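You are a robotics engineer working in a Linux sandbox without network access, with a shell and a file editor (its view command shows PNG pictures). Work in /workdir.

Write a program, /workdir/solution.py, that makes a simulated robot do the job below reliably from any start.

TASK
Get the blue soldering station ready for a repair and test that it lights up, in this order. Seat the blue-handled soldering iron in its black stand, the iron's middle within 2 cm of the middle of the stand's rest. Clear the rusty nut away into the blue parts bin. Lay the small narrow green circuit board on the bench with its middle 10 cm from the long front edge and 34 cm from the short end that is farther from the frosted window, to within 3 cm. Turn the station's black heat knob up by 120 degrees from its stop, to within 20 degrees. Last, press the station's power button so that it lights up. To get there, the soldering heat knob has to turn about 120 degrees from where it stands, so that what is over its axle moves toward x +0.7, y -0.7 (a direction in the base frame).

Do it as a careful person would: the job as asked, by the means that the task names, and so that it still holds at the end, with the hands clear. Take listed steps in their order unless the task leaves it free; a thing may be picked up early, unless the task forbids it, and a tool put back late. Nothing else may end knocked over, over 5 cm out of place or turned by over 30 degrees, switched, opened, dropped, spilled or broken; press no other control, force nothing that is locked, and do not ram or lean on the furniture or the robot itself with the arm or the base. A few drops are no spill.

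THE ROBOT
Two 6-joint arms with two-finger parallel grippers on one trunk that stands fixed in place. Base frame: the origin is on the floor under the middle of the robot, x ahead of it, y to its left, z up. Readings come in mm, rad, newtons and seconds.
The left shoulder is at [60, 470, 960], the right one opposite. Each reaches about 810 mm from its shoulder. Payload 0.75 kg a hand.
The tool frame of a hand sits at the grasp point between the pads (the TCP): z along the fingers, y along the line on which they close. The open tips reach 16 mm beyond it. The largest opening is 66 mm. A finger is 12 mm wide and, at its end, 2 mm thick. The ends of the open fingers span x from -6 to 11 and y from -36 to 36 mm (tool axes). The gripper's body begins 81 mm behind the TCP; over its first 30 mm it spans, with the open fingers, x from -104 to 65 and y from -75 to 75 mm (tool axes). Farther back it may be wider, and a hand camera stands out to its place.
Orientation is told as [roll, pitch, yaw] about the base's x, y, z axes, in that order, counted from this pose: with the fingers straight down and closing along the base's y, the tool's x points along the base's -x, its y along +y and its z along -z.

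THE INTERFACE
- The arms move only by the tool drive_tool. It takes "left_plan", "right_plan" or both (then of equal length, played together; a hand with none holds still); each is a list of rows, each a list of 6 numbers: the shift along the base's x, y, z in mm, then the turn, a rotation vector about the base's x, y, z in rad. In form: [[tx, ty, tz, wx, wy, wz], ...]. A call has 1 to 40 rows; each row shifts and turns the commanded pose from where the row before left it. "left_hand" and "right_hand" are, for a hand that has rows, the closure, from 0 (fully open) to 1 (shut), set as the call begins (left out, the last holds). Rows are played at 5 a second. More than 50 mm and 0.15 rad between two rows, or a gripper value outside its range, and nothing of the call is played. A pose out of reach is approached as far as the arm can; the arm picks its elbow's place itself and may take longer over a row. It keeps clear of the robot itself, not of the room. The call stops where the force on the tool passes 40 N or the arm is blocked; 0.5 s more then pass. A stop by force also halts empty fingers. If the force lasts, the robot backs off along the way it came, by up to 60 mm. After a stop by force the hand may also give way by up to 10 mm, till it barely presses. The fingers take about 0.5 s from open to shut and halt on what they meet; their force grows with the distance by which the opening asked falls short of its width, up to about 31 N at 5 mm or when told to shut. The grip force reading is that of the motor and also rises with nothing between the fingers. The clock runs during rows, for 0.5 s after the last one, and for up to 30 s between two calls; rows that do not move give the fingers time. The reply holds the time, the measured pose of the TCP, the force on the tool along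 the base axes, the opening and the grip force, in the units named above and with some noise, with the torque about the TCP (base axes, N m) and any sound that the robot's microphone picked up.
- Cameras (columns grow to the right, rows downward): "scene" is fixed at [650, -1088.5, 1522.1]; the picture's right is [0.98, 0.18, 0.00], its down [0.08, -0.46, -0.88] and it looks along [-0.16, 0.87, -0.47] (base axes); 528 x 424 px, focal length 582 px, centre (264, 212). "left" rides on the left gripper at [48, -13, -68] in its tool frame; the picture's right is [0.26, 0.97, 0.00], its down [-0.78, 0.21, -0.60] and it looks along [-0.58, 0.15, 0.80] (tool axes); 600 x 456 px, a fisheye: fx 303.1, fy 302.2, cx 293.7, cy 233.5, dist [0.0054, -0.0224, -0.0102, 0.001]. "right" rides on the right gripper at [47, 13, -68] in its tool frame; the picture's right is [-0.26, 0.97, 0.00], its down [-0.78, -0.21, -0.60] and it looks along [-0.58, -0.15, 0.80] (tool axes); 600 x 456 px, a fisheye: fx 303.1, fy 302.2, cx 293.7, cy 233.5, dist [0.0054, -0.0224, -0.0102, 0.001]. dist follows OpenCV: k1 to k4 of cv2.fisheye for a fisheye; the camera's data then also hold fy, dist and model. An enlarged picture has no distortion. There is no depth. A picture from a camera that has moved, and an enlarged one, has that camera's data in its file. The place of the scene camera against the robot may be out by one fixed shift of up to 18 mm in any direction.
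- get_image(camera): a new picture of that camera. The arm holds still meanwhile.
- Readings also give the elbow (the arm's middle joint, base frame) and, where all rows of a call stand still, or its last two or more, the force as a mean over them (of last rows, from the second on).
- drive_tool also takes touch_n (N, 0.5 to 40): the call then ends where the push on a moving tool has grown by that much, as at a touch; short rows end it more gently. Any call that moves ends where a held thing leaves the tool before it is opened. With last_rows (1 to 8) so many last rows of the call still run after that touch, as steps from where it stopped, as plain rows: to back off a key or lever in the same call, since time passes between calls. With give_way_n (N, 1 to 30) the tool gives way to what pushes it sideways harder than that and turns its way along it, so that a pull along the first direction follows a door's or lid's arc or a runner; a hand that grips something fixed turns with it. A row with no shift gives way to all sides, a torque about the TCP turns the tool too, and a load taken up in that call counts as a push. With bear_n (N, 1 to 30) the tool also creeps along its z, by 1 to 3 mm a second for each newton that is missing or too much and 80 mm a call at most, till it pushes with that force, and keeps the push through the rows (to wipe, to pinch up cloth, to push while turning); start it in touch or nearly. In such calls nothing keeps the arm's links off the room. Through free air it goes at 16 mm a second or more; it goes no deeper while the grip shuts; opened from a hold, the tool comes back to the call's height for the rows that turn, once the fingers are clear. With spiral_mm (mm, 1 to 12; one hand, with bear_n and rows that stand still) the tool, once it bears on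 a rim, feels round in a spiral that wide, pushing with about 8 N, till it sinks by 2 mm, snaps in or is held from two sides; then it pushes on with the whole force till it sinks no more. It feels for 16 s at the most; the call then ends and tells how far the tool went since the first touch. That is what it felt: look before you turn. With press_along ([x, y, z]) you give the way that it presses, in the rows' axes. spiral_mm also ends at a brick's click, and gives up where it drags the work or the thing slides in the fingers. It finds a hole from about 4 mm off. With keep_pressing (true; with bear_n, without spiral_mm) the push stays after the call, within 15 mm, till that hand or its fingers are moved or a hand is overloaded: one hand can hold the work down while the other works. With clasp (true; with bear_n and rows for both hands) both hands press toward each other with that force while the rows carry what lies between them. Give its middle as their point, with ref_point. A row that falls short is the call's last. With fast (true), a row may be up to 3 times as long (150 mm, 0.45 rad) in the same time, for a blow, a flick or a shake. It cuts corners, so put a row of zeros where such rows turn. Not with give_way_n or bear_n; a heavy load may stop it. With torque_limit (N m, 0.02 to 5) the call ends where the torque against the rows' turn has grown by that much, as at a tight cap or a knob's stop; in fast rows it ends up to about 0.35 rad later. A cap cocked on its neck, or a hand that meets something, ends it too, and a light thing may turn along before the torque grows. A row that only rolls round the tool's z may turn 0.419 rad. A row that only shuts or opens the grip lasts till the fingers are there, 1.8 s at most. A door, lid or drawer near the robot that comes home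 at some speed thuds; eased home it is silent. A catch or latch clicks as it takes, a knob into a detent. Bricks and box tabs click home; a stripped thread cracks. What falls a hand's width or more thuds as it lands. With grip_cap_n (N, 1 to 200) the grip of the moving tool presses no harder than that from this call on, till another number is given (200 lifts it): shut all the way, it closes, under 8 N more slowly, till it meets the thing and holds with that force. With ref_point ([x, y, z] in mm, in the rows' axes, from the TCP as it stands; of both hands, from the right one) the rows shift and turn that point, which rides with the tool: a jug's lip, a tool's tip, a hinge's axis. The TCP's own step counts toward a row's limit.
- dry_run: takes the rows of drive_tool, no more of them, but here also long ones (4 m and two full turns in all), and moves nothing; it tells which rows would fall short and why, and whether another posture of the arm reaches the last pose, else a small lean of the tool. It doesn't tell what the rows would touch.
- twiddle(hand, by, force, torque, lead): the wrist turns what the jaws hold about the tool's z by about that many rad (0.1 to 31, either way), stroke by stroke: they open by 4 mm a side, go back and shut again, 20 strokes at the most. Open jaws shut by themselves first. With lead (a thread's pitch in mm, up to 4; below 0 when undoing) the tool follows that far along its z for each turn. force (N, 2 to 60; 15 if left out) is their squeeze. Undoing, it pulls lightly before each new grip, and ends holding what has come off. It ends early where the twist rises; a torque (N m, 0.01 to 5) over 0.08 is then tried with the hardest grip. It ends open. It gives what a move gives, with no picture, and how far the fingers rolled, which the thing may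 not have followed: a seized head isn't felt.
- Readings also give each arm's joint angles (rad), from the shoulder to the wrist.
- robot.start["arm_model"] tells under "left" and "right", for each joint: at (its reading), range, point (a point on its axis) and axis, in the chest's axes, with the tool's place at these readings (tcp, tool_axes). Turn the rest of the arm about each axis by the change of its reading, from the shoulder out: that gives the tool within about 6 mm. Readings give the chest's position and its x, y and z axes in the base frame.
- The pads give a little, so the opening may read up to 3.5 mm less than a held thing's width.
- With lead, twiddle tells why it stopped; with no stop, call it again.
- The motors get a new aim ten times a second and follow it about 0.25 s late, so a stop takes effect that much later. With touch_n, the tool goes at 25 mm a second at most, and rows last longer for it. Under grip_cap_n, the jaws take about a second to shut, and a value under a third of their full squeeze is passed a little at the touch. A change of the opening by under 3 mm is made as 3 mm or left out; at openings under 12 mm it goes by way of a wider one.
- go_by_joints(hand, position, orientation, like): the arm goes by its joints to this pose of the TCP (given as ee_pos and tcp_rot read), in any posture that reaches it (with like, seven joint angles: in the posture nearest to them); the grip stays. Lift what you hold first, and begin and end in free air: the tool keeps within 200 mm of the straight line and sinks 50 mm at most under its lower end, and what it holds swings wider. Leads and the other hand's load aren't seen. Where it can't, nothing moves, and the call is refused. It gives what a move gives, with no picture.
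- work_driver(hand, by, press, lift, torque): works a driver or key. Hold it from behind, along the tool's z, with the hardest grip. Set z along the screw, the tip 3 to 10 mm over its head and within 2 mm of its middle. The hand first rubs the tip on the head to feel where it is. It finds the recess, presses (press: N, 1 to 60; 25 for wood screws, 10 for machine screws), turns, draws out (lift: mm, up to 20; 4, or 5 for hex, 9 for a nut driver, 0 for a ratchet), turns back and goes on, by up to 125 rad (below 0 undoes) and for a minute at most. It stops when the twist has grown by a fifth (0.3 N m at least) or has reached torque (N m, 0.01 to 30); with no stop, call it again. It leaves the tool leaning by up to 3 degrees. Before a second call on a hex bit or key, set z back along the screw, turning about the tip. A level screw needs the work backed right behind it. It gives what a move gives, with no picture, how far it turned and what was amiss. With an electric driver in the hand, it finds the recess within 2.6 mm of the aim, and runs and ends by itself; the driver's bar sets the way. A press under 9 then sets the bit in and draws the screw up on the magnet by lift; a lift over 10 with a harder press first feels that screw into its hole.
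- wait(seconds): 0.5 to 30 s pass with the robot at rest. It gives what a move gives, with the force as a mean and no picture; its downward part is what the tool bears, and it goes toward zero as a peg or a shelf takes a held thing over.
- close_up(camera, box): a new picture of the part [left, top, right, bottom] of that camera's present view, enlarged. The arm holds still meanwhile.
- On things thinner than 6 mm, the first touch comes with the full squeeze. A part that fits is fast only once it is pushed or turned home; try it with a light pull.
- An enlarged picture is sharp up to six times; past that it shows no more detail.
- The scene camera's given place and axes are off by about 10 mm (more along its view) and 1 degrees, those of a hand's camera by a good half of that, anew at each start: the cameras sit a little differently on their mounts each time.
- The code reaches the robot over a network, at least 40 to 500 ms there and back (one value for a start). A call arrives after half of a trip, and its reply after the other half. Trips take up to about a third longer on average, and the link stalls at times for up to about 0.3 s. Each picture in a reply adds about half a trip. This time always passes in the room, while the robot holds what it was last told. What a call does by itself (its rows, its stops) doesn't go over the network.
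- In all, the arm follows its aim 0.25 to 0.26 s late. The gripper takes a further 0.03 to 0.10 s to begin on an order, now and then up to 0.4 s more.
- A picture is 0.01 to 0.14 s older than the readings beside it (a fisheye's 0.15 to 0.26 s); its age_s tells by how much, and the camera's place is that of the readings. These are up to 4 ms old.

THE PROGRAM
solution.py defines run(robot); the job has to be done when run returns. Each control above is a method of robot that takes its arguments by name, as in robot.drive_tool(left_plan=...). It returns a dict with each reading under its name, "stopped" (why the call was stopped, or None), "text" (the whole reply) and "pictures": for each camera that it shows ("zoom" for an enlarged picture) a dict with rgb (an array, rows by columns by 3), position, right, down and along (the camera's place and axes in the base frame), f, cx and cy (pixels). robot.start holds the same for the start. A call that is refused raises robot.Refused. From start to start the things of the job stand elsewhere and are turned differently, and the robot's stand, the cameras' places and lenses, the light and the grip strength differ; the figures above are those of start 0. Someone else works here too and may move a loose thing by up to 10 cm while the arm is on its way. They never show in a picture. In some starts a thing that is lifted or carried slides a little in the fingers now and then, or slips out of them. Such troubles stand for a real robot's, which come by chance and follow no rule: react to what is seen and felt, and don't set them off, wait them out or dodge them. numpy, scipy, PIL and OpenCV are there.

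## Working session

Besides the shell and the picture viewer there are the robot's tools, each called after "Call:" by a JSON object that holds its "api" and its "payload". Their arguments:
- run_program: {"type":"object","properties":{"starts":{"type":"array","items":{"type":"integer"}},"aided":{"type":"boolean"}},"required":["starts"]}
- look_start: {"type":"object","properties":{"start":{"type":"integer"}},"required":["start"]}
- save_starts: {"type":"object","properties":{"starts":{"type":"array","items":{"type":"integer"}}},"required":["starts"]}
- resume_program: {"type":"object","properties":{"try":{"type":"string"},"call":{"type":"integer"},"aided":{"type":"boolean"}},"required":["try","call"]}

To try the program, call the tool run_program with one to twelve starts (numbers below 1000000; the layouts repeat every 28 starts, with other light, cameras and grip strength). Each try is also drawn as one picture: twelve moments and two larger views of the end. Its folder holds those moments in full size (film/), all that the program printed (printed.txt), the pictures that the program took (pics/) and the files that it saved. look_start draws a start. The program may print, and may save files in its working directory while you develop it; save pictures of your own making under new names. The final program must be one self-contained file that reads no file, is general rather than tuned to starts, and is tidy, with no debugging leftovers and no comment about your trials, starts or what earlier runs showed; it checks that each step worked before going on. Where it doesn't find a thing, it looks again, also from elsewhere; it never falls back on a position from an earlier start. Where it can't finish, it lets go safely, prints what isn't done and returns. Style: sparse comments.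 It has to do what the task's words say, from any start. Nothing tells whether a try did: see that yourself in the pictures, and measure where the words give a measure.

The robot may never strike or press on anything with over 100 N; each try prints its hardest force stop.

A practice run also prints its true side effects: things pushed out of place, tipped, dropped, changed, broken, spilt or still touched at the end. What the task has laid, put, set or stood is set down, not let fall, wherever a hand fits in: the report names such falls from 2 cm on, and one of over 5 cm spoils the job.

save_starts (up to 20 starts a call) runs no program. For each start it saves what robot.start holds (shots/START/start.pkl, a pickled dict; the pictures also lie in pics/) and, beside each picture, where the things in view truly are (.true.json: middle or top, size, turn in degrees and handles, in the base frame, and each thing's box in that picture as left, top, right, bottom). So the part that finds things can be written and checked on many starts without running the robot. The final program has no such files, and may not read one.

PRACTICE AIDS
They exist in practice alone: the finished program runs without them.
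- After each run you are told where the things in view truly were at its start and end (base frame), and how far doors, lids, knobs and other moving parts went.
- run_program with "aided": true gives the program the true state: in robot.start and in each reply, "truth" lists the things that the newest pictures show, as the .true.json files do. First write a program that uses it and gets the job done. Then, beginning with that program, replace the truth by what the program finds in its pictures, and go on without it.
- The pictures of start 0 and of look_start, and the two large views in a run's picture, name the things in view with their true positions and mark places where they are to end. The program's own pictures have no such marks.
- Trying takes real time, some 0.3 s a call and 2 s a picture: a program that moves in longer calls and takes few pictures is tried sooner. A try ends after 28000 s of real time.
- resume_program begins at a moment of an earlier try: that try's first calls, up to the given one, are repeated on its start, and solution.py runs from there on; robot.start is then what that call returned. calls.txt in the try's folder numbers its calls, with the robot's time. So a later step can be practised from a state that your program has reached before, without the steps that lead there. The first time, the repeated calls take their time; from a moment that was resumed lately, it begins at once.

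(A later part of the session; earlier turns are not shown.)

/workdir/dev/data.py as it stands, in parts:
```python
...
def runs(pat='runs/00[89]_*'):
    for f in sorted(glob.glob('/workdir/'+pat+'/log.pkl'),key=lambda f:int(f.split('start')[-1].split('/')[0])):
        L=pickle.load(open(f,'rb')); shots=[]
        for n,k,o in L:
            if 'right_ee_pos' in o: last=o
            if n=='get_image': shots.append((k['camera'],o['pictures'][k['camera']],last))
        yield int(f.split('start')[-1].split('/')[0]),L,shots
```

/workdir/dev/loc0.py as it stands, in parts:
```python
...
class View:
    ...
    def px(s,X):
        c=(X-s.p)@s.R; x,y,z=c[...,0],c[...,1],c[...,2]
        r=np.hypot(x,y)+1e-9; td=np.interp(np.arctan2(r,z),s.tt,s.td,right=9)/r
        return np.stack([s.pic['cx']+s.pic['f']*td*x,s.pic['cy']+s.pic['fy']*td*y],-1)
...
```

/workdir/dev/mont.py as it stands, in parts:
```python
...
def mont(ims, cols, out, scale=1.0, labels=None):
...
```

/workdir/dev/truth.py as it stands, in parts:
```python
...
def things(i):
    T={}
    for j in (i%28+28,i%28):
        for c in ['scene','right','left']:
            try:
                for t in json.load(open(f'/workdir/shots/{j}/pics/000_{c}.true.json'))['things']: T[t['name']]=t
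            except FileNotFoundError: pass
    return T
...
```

```bash
cd /workdir; cat dev/loc0.py; cat dev/t8.py; cat dev/truth.py dev/data.py; cat dev/ex4.py
```

```text
exec(open('dev/base.py').read())
from scipy.optimize import least_squares
TOP=900.
GX,GY,GW,GH=120.,-620.,800,900
class View:
    def __init__(s,pic,hand,o):
        s.pic=pic; s.rgb=pic['rgb']; s.hand=hand
        s.p=np.array(pic['position'],float)
        R=np.c_[pic['right'],pic['down'],pic['along']]; u,_,vt=np.linalg.svd(R); s.R=u@vt
        s.p0,s.R0=s.p.copy(),s.R.copy(); s.o=o
        t=np.linspace(0,1.45,300); k=pic['dist']; s.tt=t; s.td=t*(1+k[0]*t**2+k[1]*t**4+k[2]*t**6+k[3]*t**8)
        im=cv2.GaussianBlur(s.rgb.astype(np.float32),(0,0),1.0)+2
        s.lg=np.log(im[...,1])
        r,g,b=im[...,0],im[...,1],im[...,2]
        w=(np.log(r/b)>0.15)&(r>g)&(np.log(r/g)<0.3)&(g>75)
        s.wood=cv2.erode(w.astype(np.uint8),np.ones((5,5),np.uint8))
    def px(s,X):
        c=(X-s.p)@s.R; x,y,z=c[...,0],c[...,1],c[...,2]
        r=np.hypot(x,y)+1e-9; td=np.interp(np.arctan2(r,z),s.tt,s.td,right=9)/r
        return np.stack([s.pic['cx']+s.pic['f']*td*x,s.pic['cy']+s.pic['fy']*td*y],-1)
    def ray(s,px):
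        x=(px[...,0]-s.pic['cx'])/s.pic['f']; y=(px[...,1]-s.pic['cy'])/s.pic['fy']; r=np.hypot(x,y)+1e-9
        t=np.interp(r,s.td,s.tt); return np.stack([np.sin(t)*x/r,np.sin(t)*y/r,np.cos(t)],-1)
    def grain(s):
        xx,yy=np.meshgrid(GX+np.arange(GW//4)*4+1.5,GY+np.arange(GH//4)*4+1.5)
        X=np.stack([xx,yy,np.full_like(xx,TOP)],-1)
        m=cv2.resize(s.px(X).astype(np.float32),(GW,GH))
        d2=((X-s.p)**2).sum(-1); gsd=cv2.resize((d2/(s.p[2]-TOP)/s.pic['f']).astype(np.float32),(GW,GH))
        I=cv2.remap(s.lg,m,None,cv2.INTER_LINEAR); M=(cv2.remap(s.wood,m,None,cv2.INTER_NEAREST)*(gsd<3)).astype(np.float32)
        bl=lambda a,sg: cv2.GaussianBlur(a,(0,0),sg)
        bp=(bl(I*M,1.0)/(bl(M,1.0)+1e-4)-bl(I*M,4)/(bl(M,4)+1e-4))*M
        return np.clip(bp,-0.05,0.05),M,gsd
def match(A,MA,B,MB,rad,half=20,stride=20):
    both=cv2.blur(MA*MB,(2*half+1,)*2); out=[]
    m=half+rad+1
    for y in range(m,GH-m,stride):
        for x in range(m,GW-m,stride):
            if both[y,x]<0.6: continue
            c=cv2.matchTemplate(B[y-m:y+m+1,x-m:x+m+1],A[y-half:y+half+1,x-half:x+half+1],cv2.TM_CCOEFF_NORMED)
            _,best,_,(i,j)=cv2.minMaxLoc(c[1:-1,1:-1]); n=c[j:j+3,i:i+3]
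            if best<0.4 or n.max()>best: continue
            g=np.array([n[1,2]-n[1,0],n[2,1]-n[0,1]])/2; xy=(n[2,2]+n[0,0]-n[0,2]-n[2,0])/4
            H=-np.array([[n[1,2]+n[1,0]-2*best,xy],[xy,n[2,1]+n[0,1]-2*best]])
            if np.linalg.det(H)<1e-5: continue
            d=np.clip(np.linalg.solve(H,g),-1,1)+[i-rad,j-rad]
            W=np.linalg.cholesky(H/(1.05-best)*6).T
            out.append([GX+x,GY+y,GX+x+d[0],GY+y+d[1],best,*W.ravel()])
    return np.array(out).reshape(-1,9)
def hit(p,R,d):
    w=d@R.T; return p[:2]+w[:,:2]*((TOP-p[2])/w[:,2])[:,None]
def adjust(views,rounds=((25,6.),(8,2.),(4,1.))):
    for rad,sc in rounds:
        G=[v.grain() for v in views]; pairs=[]
        for a in range(len(views)):
            for b in range(a):
                m=match(G[a][0],G[a][1],G[b][0],G[b][1],rad)
                if len(m)<6: continue
                da=(np.c_[m[:,:2],np.full(len(m),TOP)]-views[a].p)@views[a].R; db=(np.c_[m[:,2:4],np.full(len(m),TOP)]-views[b].p)@views[b].R
                pairs.append((a,b,da,db,m[:,5:].reshape(-1,2,2),views[a].p[2]+views[b].p[2]-2*TOP))
        x=np.concatenate([np.r_[v.p-v.p0,Rot.from_matrix(v.R@v.R0.T).as_rotvec()*100] for v in views])
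        def poses(x): return [(v.p0+x[6*i:6*i+3],rv(x[6*i+3:6*i+6]/100)@v.R0) for i,v in enumerate(views)]
        def res(x):
            P=poses(x)
            return np.concatenate([np.einsum('nij,nj->ni',W,hit(*P[a],da)-hit(*P[b],db))*h/(P[a][0][2]+P[b][0][2]-2*TOP) for a,b,da,db,W,h in pairs])
        pw=np.tile([1/4,1/4,1/4,1/5,1/5,1/5],len(views))
        for it in range(8):
            r=res(x); J=np.stack([(res(x+e*1e-3)-r).ravel()/1e-3 for e in np.eye(len(x))],1)
            w=np.repeat(1/(1+(r**2).sum(1)/sc**2),2)
            x=x-np.linalg.solve(J.T@(J*w[:,None])+np.diag(pw**2),J.T@(w*r.ravel())+pw**2*x)
        for v,(p,R) in zip(views,poses(x)): v.p,v.R=p,R
        e=np.linalg.norm(res(x),axis=1); print('rad',rad,'n',len(e),'med',np.median(e),'inl',(e<1.5).mean(),[sum(len(q[2]) for q in pairs if i in q[:2]) for i in range(len(views))])
    return G
exec(open('dev/loc0.py').read())
import sys; sys.path.insert(0,'dev')
from data import runs
sets=[]
for i,L,S in runs():
    for h in ('right','left'):
        sh=[(p,o) for hh,p,o in S if hh==h and o[h+'_finger_gap']>60]
        M=np.max([cv2.GaussianBlur(p['rgb'].max(2),(0,0),0.7) for p,o in sh],0)
        p,o=sh[0]; v=View(p,h,o); Rt=rot_of(o[h+'_tcp_rot'])
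        cp=np.mean([rot_of(o[h+'_tcp_rot']).T@(p['position']-np.array(o[h+'_ee_pos'])) for p,o in sh],0)
        cR=Rot.from_matrix([rot_of(o[h+'_tcp_rot']).T@View(p,h,o).R for p,o in sh]).mean().as_matrix()
        thr=(np.percentile(M[100:330,100:500],10)+np.median(M[100:200,200:400]))/2
        m=cv2.morphologyEx((M<thr).astype(np.uint8),cv2.MORPH_OPEN,np.ones((3,3),np.uint8))
        m[:40]=0; m[:,:60]=0; m[:,540:]=0; m[330:]=0
        cs,_=cv2.findContours(m,cv2.RETR_EXTERNAL,cv2.CHAIN_APPROX_NONE); cs=sorted(cs,key=cv2.contourArea)[-2:]
        cs=sorted([c[:,0].astype(float) for c in cs],key=lambda c:c[:,0].mean())
        pts=[]
        for c,s in zip(cs,(-1,1)):
            d=np.array([-s,-0.9]); a=c[np.argmax(c@d)]
            pts.append(c[np.linalg.norm(c-a,axis=1)<62])
        sets.append((i,h,v,cp,cR,pts,np.mean([o[h+'_finger_gap'] for p,o in sh])/2))
print(sets[0][3],sets[1][3],sets[0][4],sets[1][4])
def poly(m,s,g): return np.array([[m[0],s*(g+m[1]),-14],[m[2],s*(g+m[3]),16],[m[4],s*g,16],[m[5],s*(g+m[6]),-14]])
def res1(m,x,st):
    i,h,v,cp,cR,pts,g=st; v.p=cp+x[:3]; v.R=rv(x[3:]/100)@cR; out=[]
    for P,s in zip(pts,(-1,1)):
        Q=poly(m,s,g); Q=np.concatenate([np.linspace(Q[k],Q[k+1],4)[:-1] for k in range(3)]+[Q[3:]]); Q=v.px(Q)
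        a,b=Q[:-1],Q[1:]; t=np.clip(((P[:,None]-a)*(b-a)).sum(-1)/((b-a)**2).sum(-1),0,1)
        D=P[:,None]-a-t[...,None]*(b-a); d=np.linalg.norm(D,axis=-1); k=d.argmin(1); n=np.arange(len(P))
        out.append(d[n,k]*np.sign(D[n,k,0]*(b-a)[k,1]-D[n,k,1]*(b-a)[k,0]))
    return np.concatenate(out+[x[:3]/5*3,x[3:]/1.0*3])
m0=np.array([16,15,9.5,1.5,-1,-13,2.6])
X=np.array([least_squares(lambda x:res1(m0,x,st),np.zeros(6)).x for st in sets])
from scipy.sparse import lil_matrix
def res(z): return np.concatenate([res1(z[:7],z[7+6*k:13+6*k],st) for k,st in enumerate(sets)]+[(z[:7]-m0)*np.array([.5,.5,30,5,1,.5,30])])
ns=[len(res1(m0,X[0],st)) for st in sets]; S=lil_matrix((sum(ns)+7,7+6*len(sets))); S[:,:7]=1; o=0
for k,n in enumerate(ns): S[o:o+n,7+6*k:13+6*k]=1; o+=n
r=least_squares(res,np.r_[m0,X.ravel()],jac_sparsity=S,loss='soft_l1',max_nfev=40)
print(r.x[:7]); X=r.x[7:].reshape(-1,6)
for st,x in zip(sets,X): print(st[0],st[1],x,res1(r.x[:7],x,st)[:-6].std().round(2))
print(X.mean(0),X.std(0))
pickle.dump({(st[0],st[1]):(st[3]+x[:3],rv(x[3:]/100)@st[4]) for st,x in zip(sets,X)},open('dev/mounts.pkl','wb'))
import json, numpy as np
U=np.array([1,-1,0])/2**.5; V=np.array([1,1,0])/2**.5
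def things(i):
    T={}
    for j in (i%28+28,i%28):
        for c in ['scene','right','left']:
            try:
                for t in json.load(open(f'/workdir/shots/{j}/pics/000_{c}.true.json'))['things']: T[t['name']]=t
            except FileNotFoundError: pass
    return T
def corner(T):
    C=np.array(T['soldering heat knob']['centre'])-306*U-272*V; C[2]=900; return C
import glob,pickle
def runs(pat='runs/00[89]_*'):
    for f in sorted(glob.glob('/workdir/'+pat+'/log.pkl'),key=lambda f:int(f.split('start')[-1].split('/')[0])):
        L=pickle.load(open(f,'rb')); shots=[]
        for n,k,o in L:
            if 'right_ee_pos' in o: last=o
            if n=='get_image': shots.append((k['camera'],o['pictures'][k['camera']],last))
        yield int(f.split('start')[-1].split('/')[0]),L,shots
U=np.array([1,-1,0])/2**.5; V=np.array([1,1,0])/2**.5
def run(robot):
    g=Rig(robot)
    T={t['name']:t for t in robot.start['truth']}
    C=np.array(T['soldering heat knob']['centre'])-306*U-272*V; C[2]=0
    cmd={}; lagdata=[]
    def goj(h,p,R):
        g.call('go_by_joints',hand=h,position=list(map(float,p)),orientation=list(map(float,rpy_of(R)))); cmd[h]=(np.array(p,float),R)
        g.call('wait',seconds=0.5)
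        print('goj',g.pose(h)[0]-p,(joints(h,g.last)-ik(h,p,R))*1000,g.last['t'],g.last['stopped'])
    def go(h,p,R,step=30):
        pp,RR=cmd[h]; q0=ik(h,pp,RR); q1=ik(h,p,R); qm=joints(h,g.last)
        n=int(max(1,np.ceil(1.3*np.linalg.norm(np.array(p)-pp)/step),np.ceil(1.4*np.linalg.norm(Rot.from_matrix(R@RR.T).as_rotvec())/0.1),np.ceil(np.abs(q1-q0).max()/0.12)))
        rows=[]
        for i in range(1,n+1):
            t=i/n; t=0.5*t+0.5*t*t*(3-2*t)
            p2,R2=fk(h,q0+(q1-q0)*t)
            rows.append([float(x) for x in np.r_[p2-pp,Rot.from_matrix(R2@RR.T).as_rotvec()]]); pp,RR=p2,R2
        o=g.call('drive_tool',**{h+'_plan':rows+[[0.]*6]})
        cmd[h]=(pp,RR)
        if o['stopped'] or 'out of reach' in o['text']:
            print('STOP',q1,[l for l in o['text'].split('\n') if 'reach' in l or 'stopped' in l]); goj(h,p,R); return
        lagdata.append((h,q1,joints(h,o),qm,q0,o[h+'_force']))
    def feas(h,p,yaw):
        for t in range(-10,70,3):
            if ok(h,p,hand_rot(yaw,t)) and ik(h,p,hand_rot(yaw,t))[2]>0.55: return p,hand_rot(yaw,t)
    def shot(h): g.call('get_image',camera=h)
    goj('right',[350,-200,1170],hand_rot(45,0)); shot('right')
    for u,v,z,yaw in [(330,40,1090,45),(250,130,1070,45),(130,40,1090,45),(50,90,1070,60)]:
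        go('right',*feas('right',C+u*U+v*V+[0,0,z],yaw)); shot('right')
    g.call('drive_tool',right_plan=[[0]*6]*3,right_hand=1.); shot('right')
    g.call('drive_tool',right_plan=[[0]*6]*3,right_hand=0.)
    go('right',[400,-500,1120],hand_rot(0,0))
    goj('left',[350,250,1170],hand_rot(-45,0)); shot('left')
    for u,v,z,yaw in [(-30,230,1100,-45),(0,120,1070,-30),(40,330,1130,-45)]:
        go('left',*feas('left',C+u*U+v*V+[0,0,z],yaw)); shot('left')
    rng=np.random.default_rng(int(C[0]+robot.start['pictures']['scene']['position'][0]+1000))
    go('right',[450,-650,1100],hand_rot(-25,0))
    for k in range(5):
        while True:
            r=rng.uniform(400,740); t=rng.uniform(0,55); p=SH['right']*[1,1,0]+[r*np.cos(-0.5),r*np.sin(-0.5),rng.uniform(930,1020)]; R=hand_rot(-28+rng.uniform(-40,40),t)
            if ok('right',p,R) and ik('right',p,R)[2]>0.45 and ik('right',p,R)[4]>0.5: break
        go('right',p,R)
        for j in range(4):
            q=ik('right',*cmd['right'])+rng.choice([-1,1],6)*rng.uniform(0.04,0.09,6)
            if ok('right',*fk('right',q)) and fk('right',q)[0][2]>880: go('right',*fk('right',q),step=15)
    pickle.dump(lagdata,open('lag.pkl','wb'))
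    g.save()
```

View /workdir/start0/pics/000_scene.png

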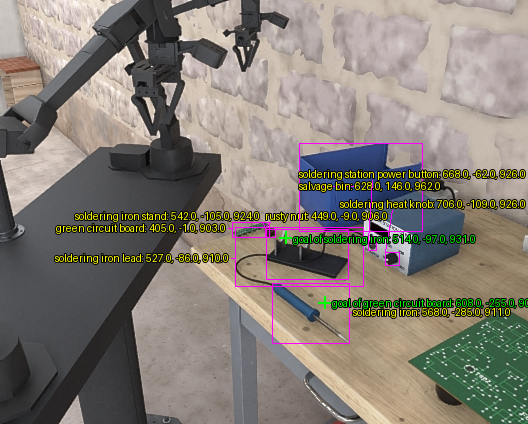

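```bash
cd /workdir; cat dev/t9.py; cat dev/mont.py; python3 -c "
import sys; sys.path.insert(0,'dev')
from truth import *
import json
T=things(0)
for k,t in T.items(): print(json.dumps(t))
"; ls runs/006_start0 runs/006_start0/pics runs/009_start10/pics
```

```text
exec(open('dev/loc0.py').read())
import sys; sys.path.insert(0,'dev')
from data import runs; from truth import *
for i,L,S in runs():
    C=corner(things(i)); s=str(i)
    P=np.array([C+u*U+v*V for u in range(10,480,8) for v in range(10,260,8)])
    for h,p,o in S[0:1]+S[2:3]+S[5:6]+S[6:8]:
        v=View(p,h,o); px=v.px(P).astype(int); px=px[(px[:,0]<600)&(px[:,1]<456)&(px.min(1)>=0)]
        col=p['rgb'][px[:,1],px[:,0]].astype(float); col=col[col[:,0]>100]; m=np.median(col,0)
        s+=' | %s G%3d %5.2f %5.2f'%(h[0],m[1],*np.log(m[[0,2]]/m[1]))
    print(s)
import mont
mont.mont([p['rgb'][...,::-1].copy() for i,L,S in runs() if i in (8,10) for k,(h,p,o) in enumerate(S) if k in (1,2,3,6,7,9)],4,'dev/a.png',0.8)
import cv2, numpy as np, sys
def mont(ims, cols, out, scale=1.0, labels=None):
    ims=[cv2.imread(i) if isinstance(i,str) else i for i in ims]
    h=max(i.shape[0] for i in ims); w=max(i.shape[1] for i in ims)
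    rows=(len(ims)+cols-1)//cols
    M=np.zeros((rows*h,cols*w,3),np.uint8)
    for k,i in enumerate(ims):
        i=i.copy()
        if labels: cv2.putText(i,str(labels[k]),(5,20),0,0.6,(0,0,255),2)
        M[k//cols*h:k//cols*h+i.shape[0],k%cols*w:k%cols*w+i.shape[1]]=i
    if scale!=1: M=cv2.resize(M,None,fx=scale,fy=scale,interpolation=cv2.INTER_AREA if scale<1 else cv2.INTER_CUBIC)
    cv2.imwrite(out,M)
if __name__=='__main__':
    out=sys.argv[1]; cols=int(sys.argv[2]); sc=float(sys.argv[3]); fs=sys.argv[4:]
    mont(fs,cols,out,sc,[f.split('/')[-3][-10:]+'/'+f.split('/')[-1][:-4] if f.count('/')>1 else f for f in fs])
{"name": "soldering iron", "centre": [568.0, -285.0, 911.0], "size": [204.0, 24.0, 24.0], "yaw": -44.0, "tilt": 23, "foot_top_z": [893.0, 929.0]}
{"name": "iron stand", "top": [514.0, -97.0, 931.0], "size": [40.0, 80.0], "yaw": -107.0}
{"name": "rusty nut", "centre": [449.0, -9.0, 906.0], "size": [24.0, 21.0, 12.0], "yaw": 21.0, "tilt": 0, "foot_top_z": [900.0, 912.0], "box": [-5, 130, 10, 151]}
{"name": "salvage bin", "centre": [628.0, 146.0, 962.0], "size": [150.0, 235.0, 125.0], "yaw": 123.0, "tilt": 0, "foot_top_z": [900.0, 1025.0], "handles": [[724.0, 208.0, 965.0]], "box": [6, 177, 68, 217]}
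{"name": "green circuit board", "centre": [405.0, -1.0, 903.0], "size": [85.0, 20.0, 7.0], "yaw": 45.0, "tilt": 0, "foot_top_z": [900.0, 907.0], "box": [-17, 77, 29, 152]}
{"name": "soldering heat knob", "centre": [706.0, -109.0, 926.0], "handles": [[705.0, -109.0, 926.0]], "moves": "turns", "axis": [0.71, 0.71, 0.0], "pivot": [711.0, -104.0, 926.0], "now": 0.0, "shut_open": [0.0, 240.0]}
{"name": "soldering station power button", "centre": [668.0, -62.0, 926.0], "handles": [[667.0, -63.0, 926.0]], "moves": "slides", "axis": [0.71, 0.71, 0.0], "now": -0.0, "shut_open": [0.0, 2.0]}
{"name": "soldering iron lead", "centre": [527.0, -86.0, 910.0], "corners": [[611.0, 36.0, 905.0], [407.0, -150.0, 904.0], [495.0, -213.0, 909.0], [678.0, -7.0, 915.0]], "top_z": 919.0, "box": [-33, 96, 35, 215]}
{"name": "soldering iron stand", "centre": [542.0, -105.0, 924.0], "size": [70.0, 150.0, 49.0], "yaw": -107.0, "tilt": 0, "foot_top_z": [900.0, 949.0], "box": [-33, 126, 8, 217]}
runs/006_start0:
calls.txt
film
film.png
log.pkl
pics
printed.txt
solution.py

runs/006_start0/pics:
000_left.json
000_left.png
000_right.json
000_right.png
000_scene.json
000_scene.png
001_zoom.json
001_zoom.png
002_zoom.json
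002_zoom.png
003_zoom.json
003_zoom.png
004_zoom.json
004_zoom.png
005_zoom.json
005_zoom.png
007_right.json
007_right.png
010_right.json
010_right.png
012_right.json
012_right.png
014_right.json
014_right.png
017_right.json
017_right.png
019_right.json
019_right.png
021_right.json
021_right.png
024_right.json
024_right.png
026_right.json
026_right.png
028_right.json
028_right.png
032_right.json
032_right.png
034_right.json
034_right.png
037_right.json
037_right.png
040_right.json
040_right.png
041_zoom.json
041_zoom.png
042_zoom.json
042_zoom.png
046_right.json
046_right.png
048_right.json
048_right.png

runs/009_start10/pics:
000_left.json
000_left.png
000_right.json
000_right.png
000_scene.json
000_scene.png
003_right.json
003_right.png
006_right.json
006_right.png
008_right.json
008_right.png
010_right.json
010_right.png
013_right.json
013_right.png
015_right.json
015_right.png
021_left.json
021_left.png
023_left.json
023_left.png
026_left.json
026_left.png
028_left.json
028_left.png
```

```bash
cd /workdir; python3 dev/mont.py dev/a.png 3 1 runs/009_start10/pics/003_right.png runs/009_start10/pics/006_right.png runs/009_start10/pics/008_right.png runs/009_start10/pics/010_right.png runs/009_start10/pics/013_right.png runs/009_start10/pics/021_left.png runs/009_start10/pics/023_left.png runs/009_start10/pics/026_left.png runs/009_start10/pics/028_left.png
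```

```text
(no output)
```

View /workdir/dev/a.png

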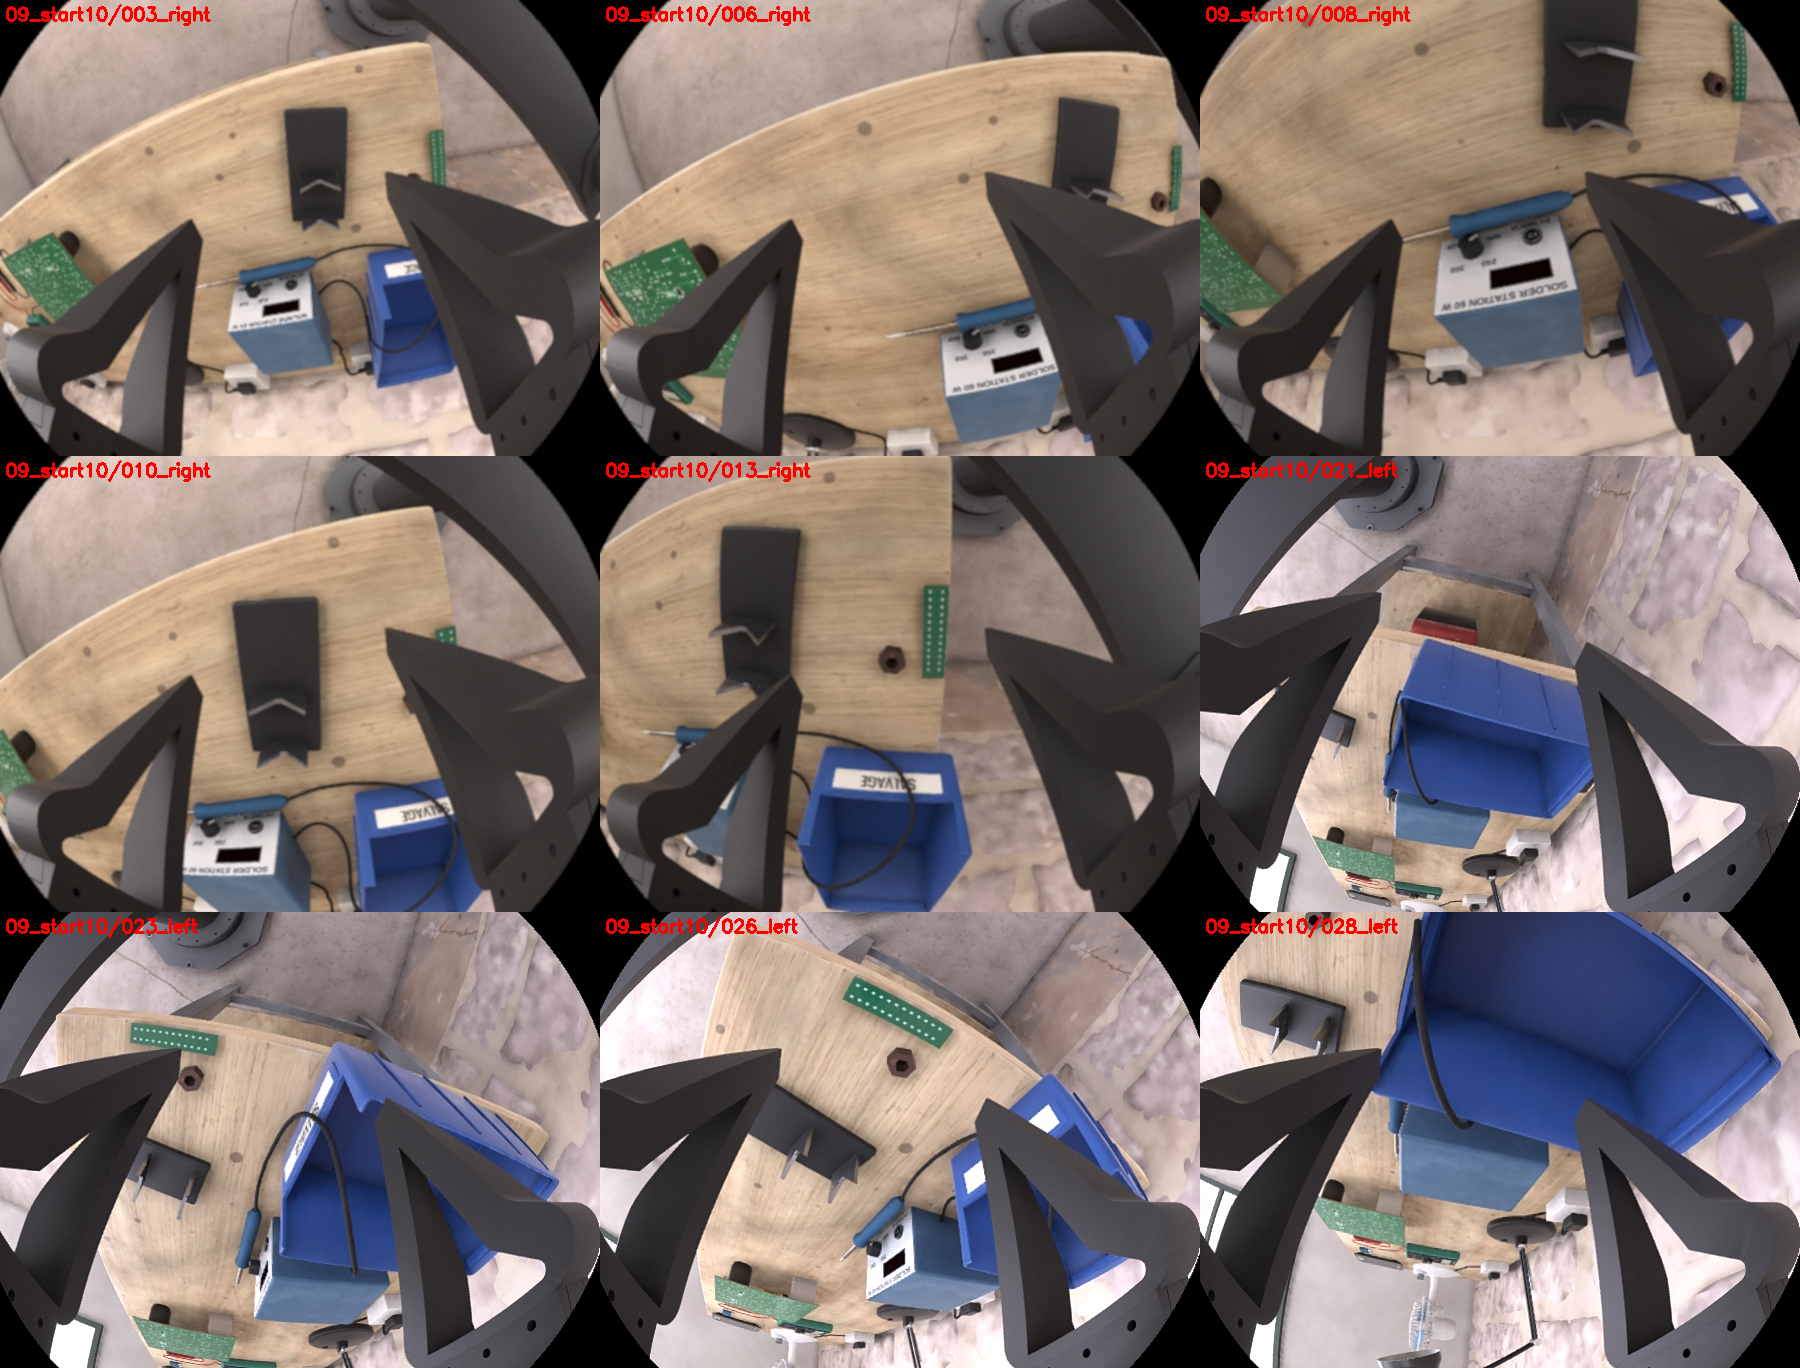

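```bash
cd /workdir; df -h /workdir /tmp | cat; du -sh runs; mkdir -p src; cat > src/a_kin.py <<'EOF'
"""Ready the soldering station: iron into its stand, nut into the bin, board to its place, heat up, power on."""
import itertools

import cv2
import numpy as np
from scipy.optimize import least_squares
from scipy.spatial import cKDTree
from scipy.spatial.transform import Rotation

TOP = 900.0
UP = np.array([0.0, 0.0, 1.0])


class Trouble(Exception):
    pass


def unit(v):
    return np.asarray(v, float) / np.linalg.norm(v)


def turn(axis, angle):
    return Rotation.from_rotvec(unit(axis) * angle).as_matrix()


def rotvec(R):
    return Rotation.from_matrix(R).as_rotvec()


def rx(a):
    c, s = np.cos(a), np.sin(a)
    return np.array([[1, 0, 0], [0, c, -s], [0, s, c]])


def ry(a):
    c, s = np.cos(a), np.sin(a)
    return np.array([[c, 0, s], [0, 1, 0], [-s, 0, c]])


def rz(a):
    c, s = np.cos(a), np.sin(a)
    return np.array([[c, -s, 0], [s, c, 0], [0, 0, 1]])


# ---------------------------------------------------------------- kinematics

DOWN = np.diag([-1.0, 1.0, -1.0])
SHOULDER = {"left": np.array([60, 470, 960.0]), "right": np.array([60, -470, 960.0])}
UPPER, KINK, FORE, HAND = np.hypot(60, 300), np.arctan2(60, 300), 300.0, 199.8


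def hand_rot(heading, tilt=0.0):
    return rz(heading) @ ry(-tilt) @ DOWN


def chain(side, q):
    """Elbow, wrist, TCP and tool axes."""
    elbow = SHOULDER[side] + rz(q[0]) @ ry(q[1] + KINK) @ [0, 0, UPPER]
    fore = rz(q[0]) @ ry(q[1] + q[2] - np.pi / 2)
    wrist = elbow + fore[:, 0] * FORE
    R = fore @ rx(q[3]) @ ry(q[4]) @ rx(q[5]) @ ry(np.pi / 2)
    return elbow, wrist, wrist + R[:, 2] * HAND, R


def fk(side, q):
    return chain(side, q)[2:]


def ik(side, p, R):
    w = p - R[:, 2] * HAND - SHOULDER[side]
    cos = (w @ w - UPPER**2 - FORE**2) / (2 * UPPER * FORE)
    if cos >= 1:
        return None
    bend, q0 = np.arccos(cos), np.arctan2(w[1], w[0])
    q1 = np.arctan2(np.hypot(w[0], w[1]), w[2]) - np.arctan2(FORE * np.sin(bend), UPPER + FORE * cos) - KINK
    M = (rz(q0) @ ry(q1 + bend + KINK - np.pi / 2)).T @ R @ ry(-np.pi / 2)
    return np.array([q0, q1, bend + KINK, np.arctan2(M[1, 0], -M[2, 0]),
                     np.arccos(np.clip(M[0, 0], -1, 1)), np.arctan2(M[0, 1], M[0, 2])])


def read_joints(side, reply):
    q = np.array(reply[side + "_joint angles"])[[0, 1, 3, 4, 5, 6]]
    return q * [-1, 1, 1, -1, 1, -1] if side == "left" else q


def read_pose(side, reply):
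    R = Rotation.from_euler("xyz", reply[side + "_tcp_rot"]).as_matrix() @ DOWN
    return np.array(reply[side + "_ee_pos"], float), R
EOF
cat > dev/t10.py <<'EOF'
exec(open('src/a_kin.py').read())
import sys; sys.path.insert(0,'dev')
from data import runs; import pickle
np.set_printoptions(precision=3,suppress=True,linewidth=200)
for i,L,S in runs():
    s=str(i)
    for h in ('right','left'):
        sh=[(p,o) for hh,p,o in S if hh==h]
        M=np.max([p['rgb'].max(2) for p,o in sh],0); p=sh[0][0]
        yy,xx=np.mgrid[:456,:600]; r=np.hypot((xx-p['cx'])/p['f'],(yy-p['cy'])/p['fy'])
        s+=' | f %.1f cx %.1f cy %.1f dark r>%.3f (px %.1f)'%(p['f'],p['cx'],p['cy'],np.percentile(r[M<6],0.5),np.percentile(np.hypot(xx-300,yy-228)[M<6],.5))
        e=[np.r_[fk(h,read_joints(h,o))[0]-read_pose(h,o)[0],1000*rotvec(fk(h,read_joints(h,o))[1]@read_pose(h,o)[1].T)] for p,o in sh]
        s+=' fkerr %s'%np.abs(e).max(0).round(1)
    print(s)
print(S[1][2]['text']); print({k:v for k,v in S[1][1].items() if k!='rgb'})
EOF
python3 dev/t10.py
```

```text
Filesystem      Size  Used Avail Use% Mounted on
/dev/vda        252G  1.9G   80G   3% /
/dev/vda        252G  1.9G   80G   3% /
343M	runs
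2 | f 303.1 cx 293.7 cy 233.5 dark r>1.073 (px 317.1) fkerr [0.5 0.6 0.7 3.5 1.8 2.4] | f 303.1 cx 293.7 cy 233.5 dark r>1.072 (px 317.0) fkerr [0.5 0.5 0.6 1.3 1.3 1. ]
4 | f 303.1 cx 293.7 cy 233.5 dark r>1.073 (px 317.0) fkerr [0.5 0.3 0.9 2.1 1.5 2.2] | f 303.1 cx 293.7 cy 233.5 dark r>1.069 (px 316.5) fkerr [0.4 0.4 0.3 1.5 0.7 1.9]
6 | f 303.1 cx 293.7 cy 233.5 dark r>1.076 (px 318.0) fkerr [0.7 0.3 0.6 2.9 1.9 1.7] | f 303.1 cx 293.7 cy 233.5 dark r>1.074 (px 317.9) fkerr [0.3 0.6 0.9 3.3 2.8 1.8]
7 | f 303.1 cx 293.7 cy 233.5 dark r>1.072 (px 316.6) fkerr [0.5 0.5 0.7 1.6 1.6 1.1] | f 303.1 cx 293.7 cy 233.5 dark r>1.073 (px 317.4) fkerr [0.8 0.4 1.  2.4 2.  0.4]
8 | f 303.1 cx 293.7 cy 233.5 dark r>1.073 (px 317.1) fkerr [0.7 0.4 0.7 1.2 1.3 2. ] | f 303.1 cx 293.7 cy 233.5 dark r>1.070 (px 316.6) fkerr [0.7 0.4 0.7 0.9 1.  2. ]
10 | f 303.1 cx 293.7 cy 233.5 dark r>1.078 (px 318.2) fkerr [0.6 0.4 0.8 1.8 2.  2.9] | f 303.1 cx 293.7 cy 233.5 dark r>1.071 (px 316.5) fkerr [0.8 0.7 0.5 1.5 1.7 1. ]
13 | f 303.1 cx 293.7 cy 233.5 dark r>1.071 (px 316.4) fkerr [0.4 0.5 0.4 1.5 1.3 1.8] | f 303.1 cx 293.7 cy 233.5 dark r>1.074 (px 317.4) fkerr [0.5 0.6 0.3 0.9 1.6 2. ]
15 | f 303.1 cx 293.7 cy 233.5 dark r>1.076 (px 318.1) fkerr [0.7 0.6 0.5 2.1 1.3 1.7] | f 303.1 cx 293.7 cy 233.5 dark r>1.072 (px 317.1) fkerr [0.5 0.5 0.9 2.3 1.7 1.9]
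16 | f 303.1 cx 293.7 cy 233.5 dark r>1.073 (px 317.1) fkerr [0.5 0.6 0.8 2.4 1.7 3.5] | f 303.1 cx 293.7 cy 233.5 dark r>1.074 (px 318.1) fkerr [0.5 0.3 0.2 2.  1.8 1.7]
17 | f 303.1 cx 293.7 cy 233.5 dark r>1.074 (px 317.2) fkerr [0.6 1.  0.6 1.  1.5 2. ] | f 303.1 cx 293.7 cy 233.5 dark r>1.074 (px 318.0) fkerr [0.2 0.6 0.5 1.5 1.7 2. ]
19 | f 303.1 cx 293.7 cy 233.5 dark r>1.072 (px 316.6) fkerr [0.9 0.6 1.  1.8 1.9 2.1] | f 303.1 cx 293.7 cy 233.5 dark r>1.072 (px 317.1) fkerr [0.3 0.5 0.6 1.2 2.  2.1]
22 | f 303.1 cx 293.7 cy 233.5 dark r>1.073 (px 316.8) fkerr [0.7 0.5 0.3 2.5 1.9 2.6] | f 303.1 cx 293.7 cy 233.5 dark r>1.072 (px 316.8) fkerr [0.5 0.7 0.7 1.6 0.9 1.6]
24 | f 303.1 cx 293.7 cy 233.5 dark r>1.072 (px 316.6) fkerr [0.7 0.6 0.8 2.3 1.5 1.3] | f 303.1 cx 293.7 cy 233.5 dark r>1.074 (px 318.3) fkerr [0.5 0.4 0.6 2.5 0.7 2.4]
26 | f 303.1 cx 293.7 cy 233.5 dark r>1.075 (px 317.5) fkerr [0.6 0.7 0.6 1.4 2.1 2.5] | f 303.1 cx 293.7 cy 233.5 dark r>1.072 (px 317.0) fkerr [0.6 0.8 0.7 1.1 0.9 2.2]
t: 6.3
left_ee_pos: [300.3, 470.4, 1158.5]
left_tcp_rot: [-0.002, 0.005, -0.001]
left_force: [-1.5, -0.2, -0.9]
left_torque: [-0.01, 0.01, -0.01]
left_finger_gap: 66.0
left_finger_force: 0.2
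left_joint angles: [-0.002, -0.337, 0.0, 1.585, 0.002, 1.901, -0.003]
left_elbow: [17.0, 470.0, 1262.8]
right_ee_pos: [522.3, -324.4, 1082.3]
right_tcp_rot: [0.007, 0.037, 0.791]
right_force: [-22.1, -6.4, -10.4]
right_torque: [-0.08, 0.4, -0.01]
right_finger_gap: 66.0
right_finger_force: 0.0
right_joint angles: [0.309, 0.553, 0.0, 0.684, -0.01, 1.941, -0.485]
right_elbow: [258.0, -407.0, 1184.1]
right joints allow a turn about the tool's z of: [3.491, -2.443]
chest position: [-0.0, 0.1, 960.0]
chest axes: [[1.0, 0.0, 0.0], [0.0, 1.0, 0.0], [0.0, 0.0, 1.0]]
{'position': array([ 481.9, -348. , 1152.5]), 'right': array([-0.506,  0.863, -0.003]), 'down': array([0.71 , 0.418, 0.567]), 'along': array([ 0.49 ,  0.285, -0.824]), 'f': 303.1, 'cx': 293.7, 'cy': 233.5, 'fy': 302.2, 'dist': array([ 0.005, -0.022, -0.01 ,  0.001]), 'model': 'fisheye', 'age_s': 0.216}
```

```bash
cd /workdir; cat > dev/t11.py <<'EOF'
exec(open('src/a_kin.py').read())
import sys; sys.path.insert(0,'dev')
from data import runs; import pickle, mont
exec(open('dev/loc0.py').read())
M=pickle.load(open('dev/mounts.pkl','rb'))
def finger(s,g):
    P=[(-0.4,0,16),(9.5,0,16),(9.5,1.5,16),(-0.4,1.5,16),(15.1,14.5,-14),(-10.6,2.6,-14),(15.1,2.6,-14),(-27,6,-50),(27,6,-50),(20,24,-32),(27,26,-50),(-27,26,-50),(-27,8,-70),(27,26,-70),(27,8,-70),(-27,26,-70)]
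    return np.array([(x,s*(g+y),z) for x,y,z in P])
ims=[]
for i,L,S in runs():
    if i not in (10,2,22): continue
    for k in (2,5,7):
        h,p,o=S[k]; v=View(p,h,o); v.p,v.R=M[i,h]; im=np.clip(p['rgb'][...,::-1]*1.5,0,255).astype(np.uint8)
        for s in (-1,1):
            P=finger(s,o[h+'_finger_gap']/2); 
            Q=np.concatenate([np.linspace(a,b,8) for a,b in itertools.combinations(P,2)])
            cv2.polylines(im,[cv2.convexHull(np.clip(v.px(Q),-2000,2000).astype(np.int32))],True,(0,255,0))
            for a in v.px(P): cv2.circle(im,tuple(map(int,a)),2,(0,0,255),-1)
        ims.append(im)
mont.mont(ims,3,'dev/a.png',0.9)
EOF
python3 dev/t11.py
```

```text
(no output)
```

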